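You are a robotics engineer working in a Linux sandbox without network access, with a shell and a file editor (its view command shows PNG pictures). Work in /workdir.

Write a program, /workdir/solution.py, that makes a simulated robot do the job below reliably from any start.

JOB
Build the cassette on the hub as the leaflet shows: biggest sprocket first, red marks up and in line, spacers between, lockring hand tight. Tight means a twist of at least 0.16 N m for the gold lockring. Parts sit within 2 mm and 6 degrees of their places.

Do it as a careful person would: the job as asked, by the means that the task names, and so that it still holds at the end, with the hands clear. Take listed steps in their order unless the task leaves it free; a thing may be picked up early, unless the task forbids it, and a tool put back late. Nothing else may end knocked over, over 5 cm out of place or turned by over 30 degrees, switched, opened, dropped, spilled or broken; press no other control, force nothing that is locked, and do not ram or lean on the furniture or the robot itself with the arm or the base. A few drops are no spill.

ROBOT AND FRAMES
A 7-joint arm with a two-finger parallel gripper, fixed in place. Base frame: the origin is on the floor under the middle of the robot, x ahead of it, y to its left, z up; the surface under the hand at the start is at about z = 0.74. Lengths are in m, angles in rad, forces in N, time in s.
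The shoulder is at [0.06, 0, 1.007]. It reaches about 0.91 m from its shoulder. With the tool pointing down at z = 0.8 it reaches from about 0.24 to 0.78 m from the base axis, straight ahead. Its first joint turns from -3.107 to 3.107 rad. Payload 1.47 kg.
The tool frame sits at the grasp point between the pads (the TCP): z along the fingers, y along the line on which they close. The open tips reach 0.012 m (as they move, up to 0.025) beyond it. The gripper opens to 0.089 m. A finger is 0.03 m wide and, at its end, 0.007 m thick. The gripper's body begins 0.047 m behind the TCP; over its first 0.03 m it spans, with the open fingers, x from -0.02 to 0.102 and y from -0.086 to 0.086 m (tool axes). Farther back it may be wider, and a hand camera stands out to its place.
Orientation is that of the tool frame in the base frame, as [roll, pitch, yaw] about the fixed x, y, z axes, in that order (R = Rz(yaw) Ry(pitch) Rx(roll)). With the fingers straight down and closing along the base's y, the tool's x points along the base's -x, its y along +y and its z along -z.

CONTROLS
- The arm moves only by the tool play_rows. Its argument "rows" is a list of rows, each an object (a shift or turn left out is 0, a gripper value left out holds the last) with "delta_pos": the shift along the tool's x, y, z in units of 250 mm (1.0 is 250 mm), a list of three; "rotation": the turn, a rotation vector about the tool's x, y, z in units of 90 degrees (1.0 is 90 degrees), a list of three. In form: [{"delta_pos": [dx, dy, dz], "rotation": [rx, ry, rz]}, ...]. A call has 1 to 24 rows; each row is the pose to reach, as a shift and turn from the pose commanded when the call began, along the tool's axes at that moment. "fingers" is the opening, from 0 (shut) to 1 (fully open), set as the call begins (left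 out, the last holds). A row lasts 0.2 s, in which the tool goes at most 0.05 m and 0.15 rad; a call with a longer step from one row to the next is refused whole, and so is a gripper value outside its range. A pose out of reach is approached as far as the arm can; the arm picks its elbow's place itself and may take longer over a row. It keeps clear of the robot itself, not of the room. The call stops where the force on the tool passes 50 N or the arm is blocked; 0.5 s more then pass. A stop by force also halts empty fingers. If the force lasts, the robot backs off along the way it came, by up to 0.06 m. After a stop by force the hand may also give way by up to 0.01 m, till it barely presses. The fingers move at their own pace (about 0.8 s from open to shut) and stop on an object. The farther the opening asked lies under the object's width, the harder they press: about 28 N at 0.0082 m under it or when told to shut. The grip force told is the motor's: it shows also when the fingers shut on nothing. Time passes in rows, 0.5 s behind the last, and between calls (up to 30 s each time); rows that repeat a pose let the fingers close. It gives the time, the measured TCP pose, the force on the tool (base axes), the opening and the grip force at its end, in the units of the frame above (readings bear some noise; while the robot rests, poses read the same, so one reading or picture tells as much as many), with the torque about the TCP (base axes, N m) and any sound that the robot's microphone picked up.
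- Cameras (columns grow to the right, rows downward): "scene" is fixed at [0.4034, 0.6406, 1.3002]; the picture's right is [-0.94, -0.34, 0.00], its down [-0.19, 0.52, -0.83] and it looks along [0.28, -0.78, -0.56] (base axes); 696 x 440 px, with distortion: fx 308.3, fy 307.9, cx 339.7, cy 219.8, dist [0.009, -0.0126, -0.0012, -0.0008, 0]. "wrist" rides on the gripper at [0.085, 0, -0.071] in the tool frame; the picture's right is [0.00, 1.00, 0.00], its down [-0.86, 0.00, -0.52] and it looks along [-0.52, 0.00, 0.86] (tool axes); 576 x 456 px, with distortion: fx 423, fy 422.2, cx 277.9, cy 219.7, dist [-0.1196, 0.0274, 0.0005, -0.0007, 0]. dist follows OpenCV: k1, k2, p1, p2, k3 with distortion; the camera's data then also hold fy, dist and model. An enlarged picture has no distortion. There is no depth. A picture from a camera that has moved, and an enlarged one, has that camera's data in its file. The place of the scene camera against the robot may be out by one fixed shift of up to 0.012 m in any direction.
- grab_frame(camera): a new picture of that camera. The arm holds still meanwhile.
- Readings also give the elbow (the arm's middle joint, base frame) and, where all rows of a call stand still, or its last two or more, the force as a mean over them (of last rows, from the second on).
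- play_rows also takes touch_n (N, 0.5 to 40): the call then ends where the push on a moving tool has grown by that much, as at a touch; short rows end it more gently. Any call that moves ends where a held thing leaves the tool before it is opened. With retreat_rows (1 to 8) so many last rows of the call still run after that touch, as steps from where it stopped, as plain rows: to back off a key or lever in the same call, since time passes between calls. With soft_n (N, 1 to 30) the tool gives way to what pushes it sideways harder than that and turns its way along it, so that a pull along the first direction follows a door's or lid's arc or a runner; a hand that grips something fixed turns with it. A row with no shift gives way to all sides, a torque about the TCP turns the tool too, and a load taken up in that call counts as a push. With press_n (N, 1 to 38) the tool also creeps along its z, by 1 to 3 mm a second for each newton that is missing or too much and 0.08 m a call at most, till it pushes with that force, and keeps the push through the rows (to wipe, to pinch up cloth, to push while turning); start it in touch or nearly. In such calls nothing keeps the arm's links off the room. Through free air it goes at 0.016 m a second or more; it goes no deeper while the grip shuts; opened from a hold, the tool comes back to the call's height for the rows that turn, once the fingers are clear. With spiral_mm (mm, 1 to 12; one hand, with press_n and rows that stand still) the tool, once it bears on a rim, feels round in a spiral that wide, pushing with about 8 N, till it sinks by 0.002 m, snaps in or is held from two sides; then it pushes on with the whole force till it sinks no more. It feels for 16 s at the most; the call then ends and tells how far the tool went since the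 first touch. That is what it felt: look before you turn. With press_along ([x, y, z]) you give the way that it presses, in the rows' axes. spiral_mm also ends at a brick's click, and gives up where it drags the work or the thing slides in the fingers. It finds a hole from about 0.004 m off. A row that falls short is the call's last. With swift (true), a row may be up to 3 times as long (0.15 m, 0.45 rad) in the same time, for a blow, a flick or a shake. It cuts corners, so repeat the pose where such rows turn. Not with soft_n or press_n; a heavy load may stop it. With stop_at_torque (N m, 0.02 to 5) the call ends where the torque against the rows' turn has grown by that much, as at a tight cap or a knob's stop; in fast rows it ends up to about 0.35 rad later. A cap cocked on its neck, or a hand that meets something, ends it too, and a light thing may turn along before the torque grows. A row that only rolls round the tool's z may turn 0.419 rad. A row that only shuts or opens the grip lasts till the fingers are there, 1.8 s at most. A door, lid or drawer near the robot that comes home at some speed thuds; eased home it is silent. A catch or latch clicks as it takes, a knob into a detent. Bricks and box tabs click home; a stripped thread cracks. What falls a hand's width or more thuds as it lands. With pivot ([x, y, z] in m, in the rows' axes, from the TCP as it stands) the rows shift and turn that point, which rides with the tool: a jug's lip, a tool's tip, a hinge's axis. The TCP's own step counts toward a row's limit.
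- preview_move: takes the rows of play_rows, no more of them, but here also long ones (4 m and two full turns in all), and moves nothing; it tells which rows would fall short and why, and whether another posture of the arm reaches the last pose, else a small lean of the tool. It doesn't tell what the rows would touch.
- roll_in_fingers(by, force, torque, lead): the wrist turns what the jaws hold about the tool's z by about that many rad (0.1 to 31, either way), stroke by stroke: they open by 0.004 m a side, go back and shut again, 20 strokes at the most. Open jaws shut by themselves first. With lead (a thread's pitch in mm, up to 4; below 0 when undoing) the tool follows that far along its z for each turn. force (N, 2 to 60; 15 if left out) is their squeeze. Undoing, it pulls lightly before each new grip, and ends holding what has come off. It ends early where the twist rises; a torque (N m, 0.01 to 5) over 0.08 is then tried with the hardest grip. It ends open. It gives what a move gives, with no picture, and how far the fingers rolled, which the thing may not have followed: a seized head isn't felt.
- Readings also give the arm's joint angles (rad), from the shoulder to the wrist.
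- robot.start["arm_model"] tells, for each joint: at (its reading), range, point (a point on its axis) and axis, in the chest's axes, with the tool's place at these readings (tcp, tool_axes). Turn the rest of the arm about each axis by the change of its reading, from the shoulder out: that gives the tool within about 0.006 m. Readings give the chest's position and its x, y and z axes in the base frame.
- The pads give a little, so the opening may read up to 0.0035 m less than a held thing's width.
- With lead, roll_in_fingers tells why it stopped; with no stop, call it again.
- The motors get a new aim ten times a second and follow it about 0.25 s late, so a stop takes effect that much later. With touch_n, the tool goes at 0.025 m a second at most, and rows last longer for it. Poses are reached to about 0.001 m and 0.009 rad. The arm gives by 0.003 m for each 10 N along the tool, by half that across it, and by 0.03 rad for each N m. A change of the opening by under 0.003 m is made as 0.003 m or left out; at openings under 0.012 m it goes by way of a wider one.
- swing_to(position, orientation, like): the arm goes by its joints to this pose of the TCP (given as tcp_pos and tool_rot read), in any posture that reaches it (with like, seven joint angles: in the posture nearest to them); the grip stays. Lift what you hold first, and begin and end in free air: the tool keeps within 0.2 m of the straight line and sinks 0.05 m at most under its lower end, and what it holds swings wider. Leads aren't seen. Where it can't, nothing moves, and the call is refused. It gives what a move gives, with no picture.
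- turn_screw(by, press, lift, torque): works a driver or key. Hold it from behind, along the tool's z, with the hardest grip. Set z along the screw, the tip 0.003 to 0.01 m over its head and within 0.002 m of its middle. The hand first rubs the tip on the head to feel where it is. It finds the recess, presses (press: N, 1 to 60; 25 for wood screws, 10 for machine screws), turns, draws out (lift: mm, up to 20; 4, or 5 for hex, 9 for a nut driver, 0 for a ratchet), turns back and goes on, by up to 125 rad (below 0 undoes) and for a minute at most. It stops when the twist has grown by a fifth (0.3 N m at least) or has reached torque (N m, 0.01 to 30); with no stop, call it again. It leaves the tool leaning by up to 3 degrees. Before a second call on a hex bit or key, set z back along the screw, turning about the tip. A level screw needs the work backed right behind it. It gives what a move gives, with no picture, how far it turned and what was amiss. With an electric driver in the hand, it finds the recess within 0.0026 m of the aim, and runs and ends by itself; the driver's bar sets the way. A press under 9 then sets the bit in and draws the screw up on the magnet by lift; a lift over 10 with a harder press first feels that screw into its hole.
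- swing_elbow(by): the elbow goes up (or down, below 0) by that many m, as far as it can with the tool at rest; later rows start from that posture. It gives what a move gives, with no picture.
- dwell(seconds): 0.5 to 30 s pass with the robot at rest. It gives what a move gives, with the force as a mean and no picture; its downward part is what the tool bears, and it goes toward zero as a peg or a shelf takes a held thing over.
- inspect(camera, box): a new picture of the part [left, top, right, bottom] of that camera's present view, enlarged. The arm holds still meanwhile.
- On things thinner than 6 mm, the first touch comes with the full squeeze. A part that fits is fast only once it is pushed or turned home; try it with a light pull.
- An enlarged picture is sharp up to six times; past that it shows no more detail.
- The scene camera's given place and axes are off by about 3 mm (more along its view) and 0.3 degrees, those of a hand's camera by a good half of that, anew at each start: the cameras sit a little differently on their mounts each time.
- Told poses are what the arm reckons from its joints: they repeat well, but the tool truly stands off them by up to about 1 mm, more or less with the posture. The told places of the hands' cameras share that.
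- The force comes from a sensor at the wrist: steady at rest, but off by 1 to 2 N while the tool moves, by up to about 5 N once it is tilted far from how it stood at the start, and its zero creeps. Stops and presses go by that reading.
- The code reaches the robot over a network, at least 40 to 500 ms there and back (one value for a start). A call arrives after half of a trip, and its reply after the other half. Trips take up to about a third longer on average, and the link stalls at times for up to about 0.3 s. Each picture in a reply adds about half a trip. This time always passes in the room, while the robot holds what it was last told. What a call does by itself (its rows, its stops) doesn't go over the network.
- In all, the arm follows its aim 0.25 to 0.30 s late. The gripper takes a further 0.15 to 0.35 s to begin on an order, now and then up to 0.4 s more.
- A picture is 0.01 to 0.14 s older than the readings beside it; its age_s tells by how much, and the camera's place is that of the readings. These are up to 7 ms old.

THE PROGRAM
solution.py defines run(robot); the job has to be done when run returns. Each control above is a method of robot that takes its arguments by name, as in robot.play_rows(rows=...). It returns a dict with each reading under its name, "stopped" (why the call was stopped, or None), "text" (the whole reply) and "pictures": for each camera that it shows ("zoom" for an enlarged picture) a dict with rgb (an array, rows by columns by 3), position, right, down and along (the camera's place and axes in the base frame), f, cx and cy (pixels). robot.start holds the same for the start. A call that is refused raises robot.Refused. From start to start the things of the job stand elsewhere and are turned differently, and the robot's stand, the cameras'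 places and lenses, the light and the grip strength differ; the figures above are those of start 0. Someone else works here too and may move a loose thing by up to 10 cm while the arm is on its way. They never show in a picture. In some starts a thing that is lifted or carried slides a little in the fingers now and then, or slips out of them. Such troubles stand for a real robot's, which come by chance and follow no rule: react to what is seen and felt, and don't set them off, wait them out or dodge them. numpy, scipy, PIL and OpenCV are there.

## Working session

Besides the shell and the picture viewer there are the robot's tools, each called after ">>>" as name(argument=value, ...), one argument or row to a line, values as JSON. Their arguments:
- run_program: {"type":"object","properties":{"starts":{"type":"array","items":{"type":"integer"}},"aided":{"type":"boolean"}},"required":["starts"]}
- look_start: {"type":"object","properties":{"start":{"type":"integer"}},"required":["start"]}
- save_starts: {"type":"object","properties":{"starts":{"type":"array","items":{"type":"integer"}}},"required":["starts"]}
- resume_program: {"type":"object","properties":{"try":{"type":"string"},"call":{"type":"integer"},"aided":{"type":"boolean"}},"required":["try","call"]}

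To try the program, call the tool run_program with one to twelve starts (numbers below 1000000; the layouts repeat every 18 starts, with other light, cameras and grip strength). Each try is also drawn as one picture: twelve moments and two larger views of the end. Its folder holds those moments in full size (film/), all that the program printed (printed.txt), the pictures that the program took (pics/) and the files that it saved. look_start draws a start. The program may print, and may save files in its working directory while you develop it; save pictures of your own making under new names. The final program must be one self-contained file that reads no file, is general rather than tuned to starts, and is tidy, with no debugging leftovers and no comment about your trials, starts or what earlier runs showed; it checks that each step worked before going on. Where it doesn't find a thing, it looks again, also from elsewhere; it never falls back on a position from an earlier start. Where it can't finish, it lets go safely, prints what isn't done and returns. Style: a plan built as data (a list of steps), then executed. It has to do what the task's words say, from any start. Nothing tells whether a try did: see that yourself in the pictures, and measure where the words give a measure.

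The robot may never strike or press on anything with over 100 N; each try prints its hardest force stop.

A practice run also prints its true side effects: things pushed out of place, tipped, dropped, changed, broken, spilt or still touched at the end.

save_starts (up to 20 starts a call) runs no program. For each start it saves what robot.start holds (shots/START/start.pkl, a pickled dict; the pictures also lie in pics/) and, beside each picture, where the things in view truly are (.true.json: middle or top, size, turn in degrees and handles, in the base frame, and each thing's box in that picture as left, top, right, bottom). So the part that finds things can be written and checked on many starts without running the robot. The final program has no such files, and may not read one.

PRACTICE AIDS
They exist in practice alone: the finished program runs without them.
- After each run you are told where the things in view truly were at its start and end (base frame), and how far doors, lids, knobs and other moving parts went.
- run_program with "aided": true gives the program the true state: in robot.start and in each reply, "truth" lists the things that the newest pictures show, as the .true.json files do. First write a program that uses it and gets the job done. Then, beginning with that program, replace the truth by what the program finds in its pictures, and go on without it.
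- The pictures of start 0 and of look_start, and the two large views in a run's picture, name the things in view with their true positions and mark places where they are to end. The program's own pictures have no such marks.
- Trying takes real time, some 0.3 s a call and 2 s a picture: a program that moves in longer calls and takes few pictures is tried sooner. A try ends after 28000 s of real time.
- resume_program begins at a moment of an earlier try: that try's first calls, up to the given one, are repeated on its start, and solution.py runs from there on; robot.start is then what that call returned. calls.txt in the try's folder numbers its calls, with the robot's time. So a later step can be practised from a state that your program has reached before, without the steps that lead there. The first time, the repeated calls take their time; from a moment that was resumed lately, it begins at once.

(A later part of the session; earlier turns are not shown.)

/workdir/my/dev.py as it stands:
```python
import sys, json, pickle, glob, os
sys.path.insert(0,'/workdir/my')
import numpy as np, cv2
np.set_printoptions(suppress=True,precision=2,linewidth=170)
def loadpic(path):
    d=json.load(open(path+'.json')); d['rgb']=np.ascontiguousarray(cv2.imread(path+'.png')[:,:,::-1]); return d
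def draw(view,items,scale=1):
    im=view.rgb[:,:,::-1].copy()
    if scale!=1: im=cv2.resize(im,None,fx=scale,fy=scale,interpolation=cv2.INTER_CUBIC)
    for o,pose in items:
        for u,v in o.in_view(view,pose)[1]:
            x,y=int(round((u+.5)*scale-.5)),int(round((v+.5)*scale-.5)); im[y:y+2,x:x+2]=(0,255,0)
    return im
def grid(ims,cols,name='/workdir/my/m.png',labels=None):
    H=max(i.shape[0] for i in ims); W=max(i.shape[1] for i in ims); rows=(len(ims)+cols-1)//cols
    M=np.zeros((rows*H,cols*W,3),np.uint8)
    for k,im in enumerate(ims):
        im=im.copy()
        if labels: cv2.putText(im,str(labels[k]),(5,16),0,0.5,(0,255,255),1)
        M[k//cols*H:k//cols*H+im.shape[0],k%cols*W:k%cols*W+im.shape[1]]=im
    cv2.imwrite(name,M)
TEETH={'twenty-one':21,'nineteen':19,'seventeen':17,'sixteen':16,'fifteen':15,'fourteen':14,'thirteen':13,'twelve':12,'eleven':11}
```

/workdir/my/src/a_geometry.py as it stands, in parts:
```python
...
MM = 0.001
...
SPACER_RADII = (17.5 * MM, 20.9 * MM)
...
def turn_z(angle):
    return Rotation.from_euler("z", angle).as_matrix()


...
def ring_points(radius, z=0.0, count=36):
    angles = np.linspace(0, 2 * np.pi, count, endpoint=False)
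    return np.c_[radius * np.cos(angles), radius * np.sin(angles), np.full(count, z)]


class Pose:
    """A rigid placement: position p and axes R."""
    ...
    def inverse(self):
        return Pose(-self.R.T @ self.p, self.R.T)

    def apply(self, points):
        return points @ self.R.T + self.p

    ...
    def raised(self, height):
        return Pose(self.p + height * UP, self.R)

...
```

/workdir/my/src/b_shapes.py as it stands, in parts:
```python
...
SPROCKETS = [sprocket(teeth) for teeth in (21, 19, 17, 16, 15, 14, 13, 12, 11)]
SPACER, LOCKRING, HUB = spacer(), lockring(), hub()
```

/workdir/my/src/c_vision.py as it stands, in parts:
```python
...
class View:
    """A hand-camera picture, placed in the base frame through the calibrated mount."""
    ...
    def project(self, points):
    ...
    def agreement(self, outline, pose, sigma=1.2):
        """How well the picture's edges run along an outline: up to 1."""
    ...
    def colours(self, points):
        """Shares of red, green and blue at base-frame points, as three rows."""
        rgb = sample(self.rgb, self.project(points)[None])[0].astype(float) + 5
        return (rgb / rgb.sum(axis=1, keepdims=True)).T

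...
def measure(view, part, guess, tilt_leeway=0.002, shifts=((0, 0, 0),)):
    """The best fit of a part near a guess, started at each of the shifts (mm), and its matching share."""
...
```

```bash
cd /workdir/my/src; cat e_job.py
```

```text
# ---------------------------------------------------------------- the job

class Setback(Exception):
    """An attempt went wrong; the step can be tried again."""


class Bench:
    """What has been seen where, and the search for what hasn't."""

    def __init__(self, arm):
        self.arm = arm
        self.seen = {part: [] for part in (HUB, *SPROCKETS, SPACER, LOCKRING)}

    def enter(self, part, score, pose):
        """Keeps the best sighting of each place."""
        if all(level_distance(pose.p, other.p) > 15 * MM or score > rival for rival, other in self.seen[part]):
            self.forget(part, pose)
            self.seen[part].append((score, pose))

    def forget(self, part, pose):
        self.seen[part] = [entry for entry in self.seen[part] if level_distance(pose.p, entry[1].p) > 15 * MM]

    def search(self, wanted, near=None, anywhere=False):
        """Surveys the bench until it has seen the wanted number of each part; returns the pictures."""
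        arm, pictures = self.arm, []
        arm.move(arm.aim.at_height(max(arm.aim.p[2], 1.0)))
        spots = [(np.radians(angle), 0.43) for angle in range(-75, 106, 30)]
        spots += [(np.radians(angle), 0.68) for angle in range(-70, 91, 20)]
        while spots and any(len(self.seen[part]) < count for part, count in wanted.items()):
            known = [pose.p for entries in self.seen.values() for _, pose in entries]
            focus = near if near is not None else np.mean(known, axis=0) if known else arm.aim.p
            spot = min(spots, key=lambda s: level_distance(viewpoint(*s).p, focus))
            spots.remove(spot)
            if not arm.swing(viewpoint(*spot)):
                log('swing refused', spot)  # DBG
                continue
            pictures.append(arm.picture())
            view = View(pictures[-1], arm.mount)
            edges = EdgeMap(view, view.middle_at(BENCH_HEIGHT), 0.32)
            for part in wanted:
                others = BENCH_HEIGHT + part.thickness + np.arange(0, 55, 9) * MM if anywhere else []
                for z in (part.waits_at, *others):
                    for score, pose in edges.detect(part, z):
                        self.enter(part, score, pose)
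            log('survey', np.degrees(spot[0]), spot[1], [len(v) for v in self.seen.values()])  # DBG
        return pictures

    def row_angle(self):
        """The direction of the rows of spacers."""
        points = np.array([pose.p[0] + 1j * pose.p[1] for _, pose in self.seen[SPACER]])
        steps = (points[:, None] - points).ravel()
        steps = steps[(abs(steps) > 50 * MM) & (abs(steps) < 78 * MM)]
        return np.angle(np.sum((steps / abs(steps)) ** 4)) / 4


@dataclass
class Load:
    """A part in the hand."""

    part: Part
    held: Pose          # its pose in the tool frame
    yaw: float          # its yaw on the hub
    source: Pose        # where it was picked up


class Job:
    def __init__(self, robot):
        self.arm = Arm(robot)
        self.bench = Bench(self.arm)
        self.hub = None
        self.rows = 0.0         # direction of the rows of spacers
        self.pegs = []          # places of the pegs that the parts wait on
        self.stack = []         # (part, height of its top over the hub's rim)
        self.load = None
        self.lost_at = None     # where the part of the present step was last known to be

    # ---- finding

    def survey(self):
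        arm = self.arm
        arm.set_opening(0.09)
        first = arm.picture()
        arm.mount = calibrate_mount([first])[0]
        pictures = self.bench.search({part: 8 if part is SPACER else 1 for part in self.bench.seen})
        arm.mount, share = calibrate_mount([first] + pictures[:5])
        log('mount', arm.mount.offset_from(NOMINAL_MOUNT) * 1000, share)  # DBG
        for part, entries in self.bench.seen.items(): log(part.name, [(round(s, 2), (p.p[:2] * 1000).round(), round(np.degrees(p.yaw))) for s, p in entries])  # DBG
        self.pegs = [pose.p for part in (*SPROCKETS, SPACER) for _, pose in self.bench.seen[part]]
        self.rows = self.bench.row_angle()

    def find_hub(self):
        arm = self.arm
        if not self.bench.seen[HUB]:
            self.bench.search({HUB: 1})
        for _, guess in sorted(self.bench.seen[HUB], key=lambda entry: -entry[0]):
            for side in (0.0, 2.1, -2.1):
                if not arm.swing(overhead(guess.p + 0.055 * guess.spun(side).R[:, 0] + 0.19 * UP)):
                    continue
                view = arm.look()
                found = EdgeMap(view, guess.p, 0.07).detect(HUB, guess.p[2])
                log('hub candidates', [(s, fmt(p)) for s, p in found])  # DBG
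                if not found:
                    break
                pose, _ = measure(view, HUB, found[0][1], shifts=along_sight(view, guess.p, (-4, 0, 4)))
                marked, clear = turned_to_mark(HUB, view, pose)
                pose, share = measure(view, HUB, marked)
                log('hub', fmt(marked), clear, fmt(pose), share, 'r', level_distance(pose.p, SHOULDER))  # DBG
                if clear and share > HUB.least_share:
                    self.hub = Pose(pose.p, turn_z(pose.yaw))
                    return
        self.bench.seen[HUB] = []
        raise Setback("the hub wasn't found")

    def see_hub(self, view):
        """Measures the hub anew, as the arm's readings differ a little from posture to posture."""
        pose, share = measure(view, HUB, self.hub)
        log('   hub', fmt(pose), 'share %.2f' % share, 'moved', (pose.p - self.hub.p) * 1000)  # DBG
        if share > HUB.least_share:
            self.hub = Pose(pose.p, turn_z(pose.yaw))

    def see_load(self, view):
        """Measures how the part sits in the hand."""
        load = self.load
        pose = locate(view, load.part, view.tool @ load.held, 15 * MM, rises=(-3, 0, 3, 6))
        if pose is None:
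            raise Setback(f"the {load.part.name} doesn't show in the hand")
        load.held = view.tool.inverse() @ pose

    def last_sighting(self, part):
        """Where the part was seen; it is searched for if it has gone missing."""
        bench = self.bench
        if self.lost_at is not None or not bench.seen[part]:
            missing = 8 - len(self.stack) // 2 if part is SPACER else 1
            bench.seen[part] = []
            bench.search({part: missing}, near=self.lost_at, anywhere=True)
            log('found', [(round(s, 2), fmt(p)) for s, p in bench.seen[part]])  # DBG
        if not bench.seen[part]:
            raise Setback(f"the {part.name} wasn't found")
        if part is SPACER:
            near = self.hub.p if self.lost_at is None else self.lost_at
            return min((pose for _, pose in bench.seen[part]), key=lambda pose: level_distance(pose.p, near))
        return max(bench.seen[part], key=lambda entry: entry[0])[1]

    # ---- picking up

    def obstacles(self, place):
        """The hub, its sprockets and the pegs, other than what stands at this place, as upright posts."""
        x, y, rim = self.hub.p
        posts = [(x, y, rim + 12 * MM, 9 * MM), (x, y, rim, 21 * MM), (x, y, rim - FLANGE_DEPTH, FLANGE_RADIUS)]
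        posts += [(x, y, rim + top, part.width / 2) for part, top in self.stack]
        for x, y, z in self.pegs:
            posts += [(x, y, z + 8 * MM, 17 * MM), (x, y, z, 22 * MM)]
        return np.array([post for post in posts if level_distance(np.array(post), place) > 15 * MM])

    def choose_grip(self, part, place):
        """The tool's heading at the part, its heading at the hub and its lean: in reach and clear of the rest."""
        hand, posts = hand_points(part.width + 11 * MM), self.obstacles(place.p)
        turns = np.radians(np.arange(0, 360, 10))
        if part.teeth:
            headings = place.yaw + np.arange(2 * part.teeth) * np.pi / part.teeth
        else:
            headings = self.rows + turns

        def cost_at_hub(heading, lean):
            tool = part.grip(self.hub.raised(0.03), heading, lean)
            return strain(tool) + 0.5 * abs(wrist_angle(tool.p, heading) + (0.0 if lean else np.pi / 2))

        options = []
        for lean in LEANS:
            easiest = min(turns, key=lambda heading: cost_at_hub(heading, lean))
            for heading in headings:
                at_hub = heading - place.yaw + self.hub.yaw if part.teeth else easiest
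                tool = part.grip(place, heading, lean)
                gap = clearance(tool.apply(hand), posts)
                cost = (strain(tool.at_height(TRAVEL_HEIGHT)) + cost_at_hub(at_hub, lean)
                        + lean * (8 + 1000 * abs(part.contact(place, heading)))
                        + 0.2 * abs(wrist_angle(tool.p, heading) - wrist_angle(self.hub.p, at_hub))
                        + 3000 * max(8 * MM - gap, 0) + 100 * max(20 * MM - gap, 0))
                options.append((cost, heading, at_hub, lean, gap))
        best = min(options)
        log('  grip: cost %.1f wrists %.0f %.0f lean %.0f gap %.1f dist %.0f contact %.1f' % (best[0], np.degrees(wrist_angle(place.p, best[1])), np.degrees(wrist_angle(self.hub.p, best[2])), np.degrees(best[3]), best[4] * 1000, 1000 * level_distance(place.p, self.hub.p), 1000 * part.contact(place, best[1])))  # DBG
        return best[1:4]

    def approach(self, part):
        """Brings the open hand over the part and measures where it lies."""
        arm = self.arm
        guess = self.last_sighting(part)
        self.bench.forget(part, guess)
        self.lost_at = guess.p
        arm.set_opening(part.width + 11 * MM)
        heading, _, lean = self.choose_grip(part, guess)
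        arm.travel(part.grip(guess.raised(0.028), heading, lean))
        show(arm, 'above')  # DBG
        place = locate(arm.look(), part, guess, 25 * MM, rises=(-4, 0, 4), tilt_leeway=0.01)
        if place is None:
            raise Setback(f"the {part.name} isn't where it was")
        return place

    def pick_up(self, part):
        """Takes the part by its rim and lifts it off its peg."""
        arm = self.arm
        place = self.approach(part)
        heading, at_hub, lean = self.choose_grip(part, place)
        grip = part.grip(place, heading, lean)
        arm.move(grip.raised(0.012), step=0.015)
        arm.move(grip, step=0.003, touch_n=3)
        show(arm, 'down')  # DBG
        if arm.tool.p[2] - grip.p[2] > 1.5 * MM:
            raise Setback(f"the fingers met something above the {part.name}")
        arm.set_opening(part.width - 12 * MM)
        show(arm, 'grip')  # DBG
        yaw = self.hub.yaw if part.teeth else place.yaw + at_hub - heading
        self.load = Load(part, arm.tool.inverse() @ place, yaw, place)
        self.check_load()
        arm.move(arm.aim.raised(0.014), step=0.004)

    def check_load(self):
        arm, part = self.arm, self.load.part
        if abs(arm.opening - part.width) > 3 * MM:
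            self.lost_at, self.load = (arm.tool @ self.load.held).p, None
            show(arm, 'LOST')  # DBG
            raise Setback(f"the {part.name} isn't in the hand")

    # ---- stacking

    def on_axis(self, height, shift=(0.0, 0.0), turn=0.0):
        """The tool pose that holds the load level on the hub's axis, its top this high over the rim."""
        return Pose(self.hub.p + [*shift, height], turn_z(self.load.yaw + turn)) @ self.load.held.inverse()

    def load_height(self):
        return (self.arm.tool @ self.load.held).p[2] - self.hub.p[2]

    def sighting_pose(self, tool):
        """The tool shifted aside, so that the camera sees the hub just past the edge of a held part."""
        camera = tool.apply(CAMERA_PLACE)
        ray = tool.R @ np.array([-0.27, 0.0, 1.0])
        spot = camera + ray * (self.hub.p[2] - camera[2]) / ray[2]
        return Pose(tool.p + self.hub.p - spot, tool.R)

    def line_up(self):
        """Carries the load to the hub and holds it just over the rim, with the red marks in line."""
        arm, load = self.arm, self.load
        entry = THREAD_START if load.part is LOCKRING else load.part.thickness
        arm.travel(self.sighting_pose(self.on_axis(entry + 26 * MM)))
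        show(arm, 'sight')  # DBG
        self.check_load()
        view = arm.look()
        self.see_hub(view)
        self.see_load(view)
        if load.part.teeth:
            load.yaw = self.hub.yaw
        arm.move(self.on_axis(entry + 26 * MM), self.on_axis(entry + 15 * MM), step=0.02, settle=2)
        show(arm, 'over')  # DBG
        self.check_load()
        self.see_load(arm.look())
        arrived = arm.park(self.on_axis(entry + 3 * MM), step=0.006)
        show(arm, 'hover')  # DBG
        log('  off axis', ((arm.tool @ load.held).p - self.hub.p) * 1000)  # DBG
        self.check_load()
        if not arrived:
            raise Setback(f"the {load.part.name} couldn't be brought over the hub")

    def wiggle(self, force, sway, turn):
        """Presses the load down while circling it a little and turning it to and fro."""
        arm = self.arm
        height = (arm.aim @ self.load.held).p[2] - self.hub.p[2]
        phases = np.linspace(0, 2 * np.pi, 13)[1:]
        poses = [self.on_axis(height, sway * np.array([np.cos(phase), np.sin(phase)]), turn * np.sin(2 * phase))
                 for phase in phases]
        arm.play(poses + [self.on_axis(height)] * 2, press_n=force, press_along=(-UP @ arm.aim.R).tolist())
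        arm.aim = arm.aim.at_height(arm.tool.p[2] - ARM_GIVE * max(arm.force[2], 0.0))

    def push_home(self, seat):
        """Slides the load down the hub, till it or the finger tips rest on the stack."""
        arm, part = self.arm, self.load.part
        sprockets = [top for other, top in self.stack if other.teeth]
        goal = max(seat, sprockets[-1] + part.overhang(self.load.held)) if sprockets else seat
        arm.move(self.on_axis(goal - 3 * MM), step=0.002, touch_n=5)
        efforts = list(WIGGLES)
        while True:
            show(arm, f'insert {self.load_height() * 1000:.1f} goal {goal * 1000:.1f} seat {seat * 1000:.1f}')  # DBG
            self.check_load()
            before = self.load_height()
            if before < goal + 1.2 * MM:
                return
            if not efforts:
                raise Setback(f"the {part.name} doesn't go down the hub")
            log('   wiggle', efforts[0])  # DBG
            self.wiggle(*efforts[0])
            if self.load_height() > before - 1.5 * MM:
                efforts.pop(0)

    def release(self):
        """Eases the push, lets go and looks back at the hub."""
        arm, part = self.arm, self.load.part
        arm.move(arm.aim.at_height(max(arm.aim.p[2], arm.tool.p[2])))
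        self.lost_at, self.load = self.hub.p, None
        arm.set_opening(part.width + 7 * MM)
        above = arm.aim.at_height(self.hub.p[2] + 0.05)
        arm.move(above, self.sighting_pose(above), step=0.015, settle=2)
        arm.catch_up()
        return arm.look()

    def put_on(self, part):
        if part is LOCKRING:
            seat = THREAD_START
        else:
            seat = (self.stack[-1][1] if self.stack else -FLANGE_DEPTH) + part.thickness
        if self.load is None:
            self.pick_up(part)
        self.line_up()
        self.push_home(seat)
        view = self.release()
        self.see_hub(view)
        heights = np.arange(seat - 3 * MM, 17 * MM, 0.25 * MM)  # DBG
        scores = [view.agreement(part.template, self.hub.raised(h)) for h in heights]  # DBG
        log('  seated %.1f expected %.1f score %.2f others %.2f' % (heights[np.argmax(scores)] * 1000, seat * 1000, max(scores), max([0] + [s for s, h in zip(scores, heights) if abs(h - heights[np.argmax(scores)]) > 3 * MM])))  # DBG
        pickle.dump((self.hub.p, self.hub.R, self.arm.mount.p, self.arm.mount.R, view.camera.p, view.camera.R, view.rgb, seat), open(f'seat{len(self.stack):02d}.pkl', 'wb'))  # DBG
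        self.stack.append((part, seat))
        self.lost_at = None

    # ---- screwing

    def ring_grip(self, height, wrist, lean):
        """The tool pose that holds the lockring on the hub, its top this high over the rim."""
        return LOCKRING.grip(self.hub.raised(height), heading_for(self.hub.p, wrist), lean)

    def choose_stroke(self):
        """The hand's lean and how far the wrist can then turn to either side of straight ahead."""
        def sweep(lean):
            angles = np.arange(0.3, 2.35, 0.05)
            easy = [strain(self.ring_grip(THREAD_START, angle, lean)) == 0 for angle in angles]
            return angles[max(np.cumprod(easy).sum() - 1, 0)]

        lean = max(LEANS, key=lambda lean: sweep(lean) - lean)
        return lean, sweep(lean)

    def stroke(self, height, lean, sweep):
        """Turns the held lockring clockwise through one sweep of the wrist; returns whether it got tight."""
        arm = self.arm
        idle, wrist, stride = arm.twist_about(self.hub.p), -sweep, 3.0
        arm.set_opening(LOCKRING.width - 12 * MM)
        show(arm, 'regrip')  # DBG
        if abs(arm.opening - LOCKRING.width) > 3 * MM:
            raise Setback("the fingers missed the lockring")
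        while wrist < sweep - 0.05:
            end = min(wrist + stride, sweep)
            angles = np.linspace(wrist, end, int((end - wrist) / 0.14) + 2)[1:]
            poses = [self.ring_grip(height - 0.3 * MM - THREAD_LEAD * (angle + sweep), angle, lean) for angle in angles]
            if not arm.follow(poses, settle=2, stop_at_torque=HAND_TIGHT if stride > 1 else 2 * HAND_TIGHT):
                stride = 0.2
            self.turned += wrist_angle(self.hub.p, arm.aim.heading) - wrist  # DBG
            wrist = max(wrist_angle(self.hub.p, arm.aim.heading), wrist + 0.02)
            show(arm, f'turned {self.turned:.2f} twist {arm.twist_about(self.hub.p) - idle:.2f}')  # DBG
            if stride < 1 and arm.twist_about(self.hub.p) - idle > HAND_TIGHT:
                return True
        return False

    def tighten(self):
        """Screws the lockring down stroke by stroke, watching it sink, until it holds a firm twist."""
        arm = self.arm
        lean, sweep = self.choose_stroke()
        log('  stroke', np.degrees(lean), sweep); self.turned = 0  # DBG
        ring = self.hub.raised(self.stack[-1][1])
        arm.set_opening(LOCKRING.width + 8 * MM)
        arm.travel(self.ring_grip(THREAD_START + 0.015, -sweep, lean))
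        for _ in range(int(1.6 * (THREAD_START - THREAD_END) / THREAD_LEAD / (2 * sweep))):
            ring = locate(arm.look(), LOCKRING, ring, 6 * MM, rises=(-6, -3, 0, 3))
            if ring is None:
                raise Setback("the lockring doesn't show on the hub")
            height = ring.p[2] - self.hub.p[2]
            log('  ring at %.2f' % (height * 1000))  # DBG
            self.stack[-1] = (LOCKRING, height)
            arm.park(self.ring_grip(height, -sweep, lean), step=0.005)
            tight = self.stroke(height, lean, sweep)
            arm.set_opening(LOCKRING.width + 8 * MM)
            if tight:
                if height > THREAD_END + 2 * sweep * THREAD_LEAD + 1.5 * MM:
                    raise Setback("the lockring binds before it is home")
                return
            arm.catch_up()
            arm.follow([self.ring_grip(height, angle, lean) for angle in np.linspace(sweep, -sweep, int(sweep / 0.07) + 2)], settle=1)
        raise Setback("the lockring doesn't get tight")

    # ---- ending a step

    def back_off(self):
        """Lifts the hand clear, after opening it a little unless it carries a part."""
        arm = self.arm
        if self.load is None:
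            arm.set_opening(arm.opening + 8 * MM)
        arm.move(arm.aim.at_height(max(arm.aim.p[2], TRAVEL_HEIGHT + 0.02)), step=0.01)

    def withdraw(self):
        self.arm.move(self.arm.aim.at_height(1.0), step=0.02, settle=1)

    def give_up(self):
        """Sets a carried part back where it came from and takes the hand away."""
        arm, load = self.arm, self.load
        if load is not None:
            home = load.source @ load.held.inverse()
            arm.travel(home.raised(0.02))
            arm.move(home, step=0.003, touch_n=3)
            self.load = None
        self.back_off()


@dataclass
class Step:
    title: str
    action: object
    arguments: tuple = ()


def make_plan():
    plan = [Step("look over the bench", Job.survey), Step("find the hub", Job.find_hub)]
    for number, part in enumerate(SPROCKETS):
        if number:
            plan.append(Step(f"put on spacer {number}", Job.put_on, (SPACER,)))
        plan.append(Step(f"put on the {part.name}", Job.put_on, (part,)))
    return plan + [Step("set the lockring on its thread", Job.put_on, (LOCKRING,)),
                   Step("screw the lockring tight", Job.tighten), Step("take the hand away", Job.withdraw)]


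def carry_out(job, step):
    """Tries a step until it has worked; returns whether it did."""
    for _ in range(ATTEMPTS):
        try:
            step.action(job, *step.arguments)
            return True
        except (Setback, job.arm.robot.Refused) as trouble:
            print(f"Trying to {step.title}: {trouble}")
            log('TROUBLE', trouble)  # DBG
            job.back_off()
    return False


def run(robot):
    job, plan = Job(robot), make_plan()
    for index, step in enumerate(plan):
        log('=====', step.title)  # DBG
        if not carry_out(job, step):
            job.give_up()
            print("Not done: " + "; ".join(step.title for step in plan[index:]))
            return
    print("The cassette is built and its lockring is tight.")
```

```bash
cd /workdir/my; cat ld.py ov.py lg.sh; ls /workdir/runs | tail -5; ls /workdir/runs/023_start0 /workdir/runs/023_start7; grep -n "seated\|=====\|TROUBLE" /workdir/runs/023_start0/log.txt | head -70
```

```text
from dev import *
os.chdir('/tmp')
for f in ('a_geometry','dbg','b_shapes','c_vision','d_arm','e_job'):
    exec(open(f'/workdir/my/src/{f}.py').read())
os.chdir('/workdir')
def log(*a): print(*a)
def truth(s):
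    T={}
    for f in glob.glob(f'/workdir/shots/{s}/pics/*.true.json'):
        for t in json.load(open(f))['things']: T[(t['name'],tuple(t['centre']))]=t
    return list(T.values())
from ld import *
def pic(run,n): return loadpic(f'/workdir/runs/{run}/pics/{n:03d}_wrist')
def mount_of(run):
    import re
    l=[x for x in open(f'/workdir/runs/{run}/log.txt') if x.startswith('mount')][0]
    v=np.array(re.findall(r'-?\d+\.?\d*',l.split(']')[0]),float)/1000
    return NOMINAL_MOUNT.nudged(v)
def overlay(view,part,pose,half=110,scale=4,outline=None):
    c=view.project(pose.p[None])[0].round().astype(int)
    im=cv2.copyMakeBorder(view.rgb[...,::-1].copy(),200,200,200,200,cv2.BORDER_CONSTANT)
    im=im[c[1]+200-half:c[1]+200+half,c[0]+200-half:c[0]+200+half]
    im=cv2.resize(im,None,fx=scale,fy=scale,interpolation=cv2.INTER_CUBIC)
    _,px,_=(outline or part.outline).in_view(view,pose)
    for p in (px-(c-half)+0.5)*scale-0.5: cv2.circle(im,tuple(np.round(p).astype(int)),1,(0,255,0),-1)
    return im
#!/bin/bash
# usage: lg.sh run from-pattern lines
grep -v "mean force" /workdir/runs/$1/log.txt | grep -A$3 -m1 -- "$2" | sed -e 's/ T \[[^]]*\]//' -e 's/; the commanded pose now.*//' -e "s/the force on the tool changed by as much as was asked/touch/" | grep -v "note: \[.stopped in row" | cut -c1-${4:-200}
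019_start3
020_start1
021_start1
023_start0
023_start7
/workdir/runs/023_start0:
calls.txt
film
film.png
log.txt
pics
printed.txt
seat00.pkl
seat01.pkl
seat02.pkl
seat03.pkl
seat04.pkl
seat05.pkl
seat06.pkl
seat07.pkl
seat08.pkl
seat09.pkl
seat10.pkl
seat11.pkl
seat12.pkl
seat13.pkl
seat14.pkl
solution.py

/workdir/runs/023_start7:
calls.txt
film
film.png
log.txt
pics
printed.txt
seat00.pkl
seat01.pkl
seat02.pkl
solution.py
1:===== look over the bench
25:===== find the hub
28:===== put on the 21-tooth sprocket
61:  seated -31.4 expected -33.4 score 0.35 others 0.16
62:===== put on spacer 1
105:  seated -1.8 expected -31.0 score 0.75 others 0.65
106:===== put on the 19-tooth sprocket
137:  seated -29.7 expected -29.2 score 0.55 others 0.22
138:===== put on spacer 2
164:  seated -22.6 expected -26.9 score 0.62 others 0.61
165:===== put on the 17-tooth sprocket
193:  seated -25.3 expected -25.1 score 0.45 others 0.21
194:===== put on spacer 3
232:  seated -16.7 expected -22.7 score 0.69 others 0.67
233:===== put on the 16-tooth sprocket
261:  seated -21.2 expected -20.9 score 0.55 others 0.26
262:===== put on spacer 4
301:  seated -2.3 expected -18.6 score 0.83 others 0.69
302:===== put on the 15-tooth sprocket
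332:  seated -19.8 expected -16.8 score 0.16 others 0.06
333:===== put on spacer 5
366:TROUBLE the spacer doesn't go down the hub
393:  seated -15.6 expected -14.4 score 0.48 others 0.43
394:===== put on the 14-tooth sprocket
426:  seated -15.6 expected -12.6 score 0.12 others 0.03
427:===== put on spacer 6
458:TROUBLE the spacer doesn't go down the hub
482:  seated -11.5 expected -10.2 score 0.42 others 0.41
483:===== put on the 13-tooth sprocket
511:  seated -11.4 expected -8.4 score 0.08 others 0.02
512:===== put on spacer 7
543:TROUBLE the spacer doesn't go down the hub
564:  seated -9.1 expected -6.1 score 0.54 others 0.45
565:===== put on the 12-tooth sprocket
594:  seated -7.3 expected -4.3 score 0.16 others 0.06
595:===== put on spacer 8
609:TROUBLE the spacer doesn't show in the hand
617:TROUBLE the spacer doesn't show in the hand
625:TROUBLE the spacer doesn't show in the hand
630:TROUBLE the spacer doesn't show in the hand
638:TROUBLE the spacer doesn't show in the hand
```

```bash
cd /workdir/my; cat > t_seat.py <<'EOF'
from ld import *
import pickle, itertools, time
class V(View):
    pass
def load(run,k):
    hp,hR,mp,mR,cp,cR,rgb,seat=pickle.load(open(f'/workdir/runs/{run}/seat{k:02d}.pkl','rb'))
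    p=loadpic(sorted(glob.glob(f'/workdir/runs/{run}/pics/*_wrist.png'))[3][:-4])
    v=View(p,Pose(mp,mR)); v.rgb=rgb; v.camera=Pose(cp,cR); v.tool=v.camera@Pose(mp,mR).inverse()
    return v,Pose(hp,hR),seat
GRID=list(itertools.product((-1.5,0,1.5),(-1.5,0,1.5),(-2,0,2)))
if __name__=='__main__':
  for run,n in (('023_start0',15),('023_start7',3)):
    for k in range(n):
        v,hub,seat=load(run,k)
        part=SPACER if k%2 else SPROCKETS[k//2]
        t=time.time()
        pose,share=measure(v,HUB,hub)
        s0=share
        if share<0.6: pose,share=measure(v,HUB,hub,shifts=GRID)
        hub=Pose(pose.p,turn_z(pose.yaw))
        hs=np.arange(seat-3*MM,8*MM,0.5*MM)
        if part.teeth:
            sc=[v.agreement(part.template,hub.raised(h)) for h in hs]
            P,sh=measure(v,part,hub.raised(seat),shifts=[(0,0,z) for z in (-1,0,1)])
            print(run,k,part.name,'hub %.2f %.2f'%(s0,share),'t %.1f'%(time.time()-t),'best %.1f seat %.1f score %.2f'%(hs[np.argmax(sc)]*1000,seat*1000,max(sc)),'measure',(P.p-hub.raised(seat).p)*1000,'%.2f'%sh)
        else:
            def blue(h):
                pts=hub.raised(h).apply(ring_points(np.mean(SPACER_RADII)))
                near=(pts-hub.raised(h).p)[:,:2]@(v.camera.p-hub.p)[:2]>0
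                r,_,b=v.colours(pts[near]); return np.mean(b-r>0.05)
            print(run,k,'spacer hub %.2f %.2f'%(s0,share),'blue at seat %.2f'%blue(seat),np.array([blue(h) for h in hs[::4]]))
EOF
python3 t_seat.py
```

```text
023_start0 0 21-tooth sprocket hub 0.32 0.69 t 1.5 best -33.9 seat -33.4 score 0.68 measure [-0.14  0.18 -0.42] 0.72
023_start0 1 spacer hub 0.69 0.69 blue at seat 0.56 [0.5  0.56 0.56 0.61 0.67 0.78 0.94 1.   1.   1.   1.   1.   1.   1.   1.   1.   1.   1.   1.   1.   0.94 0.83]
023_start0 2 19-tooth sprocket hub 0.68 0.68 t 0.2 best -29.7 seat -29.2 score 0.55 measure [ 0.03 -0.1  -0.37] 0.67
023_start0 3 spacer hub 0.70 0.70 blue at seat 1.00 [0.94 0.94 1.   1.   1.   1.   1.   0.94 0.89 0.89 0.78 0.67 0.61 0.5  0.39 0.39 0.33 0.22 0.22]
023_start0 4 17-tooth sprocket hub 0.68 0.68 t 0.2 best -25.1 seat -25.1 score 0.45 measure [ 0.04 -0.18 -0.28] 0.64
023_start0 5 spacer hub 0.68 0.68 blue at seat 1.00 [1.   1.   1.   1.   1.   1.   1.   0.94 0.89 0.83 0.83 0.78 0.67 0.67 0.5  0.44 0.33]
023_start0 6 16-tooth sprocket hub 0.69 0.69 t 0.2 best -20.9 seat -20.9 score 0.55 measure [ 0.08 -0.17 -0.22] 0.67
023_start0 7 spacer hub 0.70 0.70 blue at seat 1.00 [1.   1.   1.   1.   1.   1.   1.   1.   1.   1.   1.   1.   1.   1.   0.94]
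023_start0 8 15-tooth sprocket hub 0.35 0.70 t 1.2 best -16.3 seat -16.8 score 0.46 measure [-0.15 -0.31 -0.15] 0.61
023_start0 9 spacer hub 0.31 0.69 blue at seat 1.00 [1.   1.   1.   1.   1.   1.   0.94 0.94 0.78 0.67 0.61 0.5  0.5 ]
023_start0 10 14-tooth sprocket hub 0.37 0.71 t 1.5 best -12.1 seat -12.6 score 0.41 measure [-0.21 -0.05 -0.07] 0.63
023_start0 11 spacer hub 0.29 0.70 blue at seat 1.00 [1.   1.   1.   1.   1.   1.   1.   0.94 0.67 0.61 0.5 ]
023_start0 12 13-tooth sprocket hub 0.36 0.71 t 1.5 best -7.9 seat -8.4 score 0.40 measure [-0.21 -0.2   0.  ] 0.61
023_start0 13 spacer hub 0.28 0.72 blue at seat 1.00 [1.   1.   1.   1.   1.   1.   0.94 0.89 0.89]
023_start0 14 12-tooth sprocket hub 0.34 0.69 t 1.5 best -3.3 seat -4.3 score 0.34 measure [-0.28 -0.42 -0.36] 0.70
023_start7 0 21-tooth sprocket hub 0.77 0.77 t 0.2 best -34.9 seat -33.4 score 0.64 measure [-0.06  0.37 -0.87] 0.69
023_start7 1 spacer hub 0.77 0.77 blue at seat 0.06 [0.   0.   0.11 0.22 0.28 0.33 0.44 0.39 0.44 0.39 0.11 0.   0.   0.   0.   0.   0.   0.   0.   0.   0.   0.  ]
023_start7 2 19-tooth sprocket hub 0.78 0.78 t 0.2 best -30.7 seat -29.2 score 0.69 measure [ 0.28  0.21 -0.63] 0.71
```

```bash
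cd /workdir/my; cat > t2.py <<'EOF'
from t_seat import *
ims=[]
for run,k in (('023_start7',0),('023_start7',1),('023_start7',2),('023_start0',1),('023_start0',3),('023_start0',13)):
    v,hub,seat=load(run,k)
    c=v.project(hub.raised(-0.012).p[None])[0].round().astype(int)
    im=cv2.copyMakeBorder(v.rgb[...,::-1].copy(),200,200,200,200,cv2.BORDER_CONSTANT)[c[1]+80:c[1]+320,c[0]+80:c[0]+320]
    ims.append(cv2.resize(im,None,fx=2,fy=2,interpolation=cv2.INTER_CUBIC))
cv2.imwrite('/tmp/v.png',np.vstack([np.hstack(ims[:3]),np.hstack(ims[3:])]))
EOF
python3 t2.py
```

```text
(no output)
```

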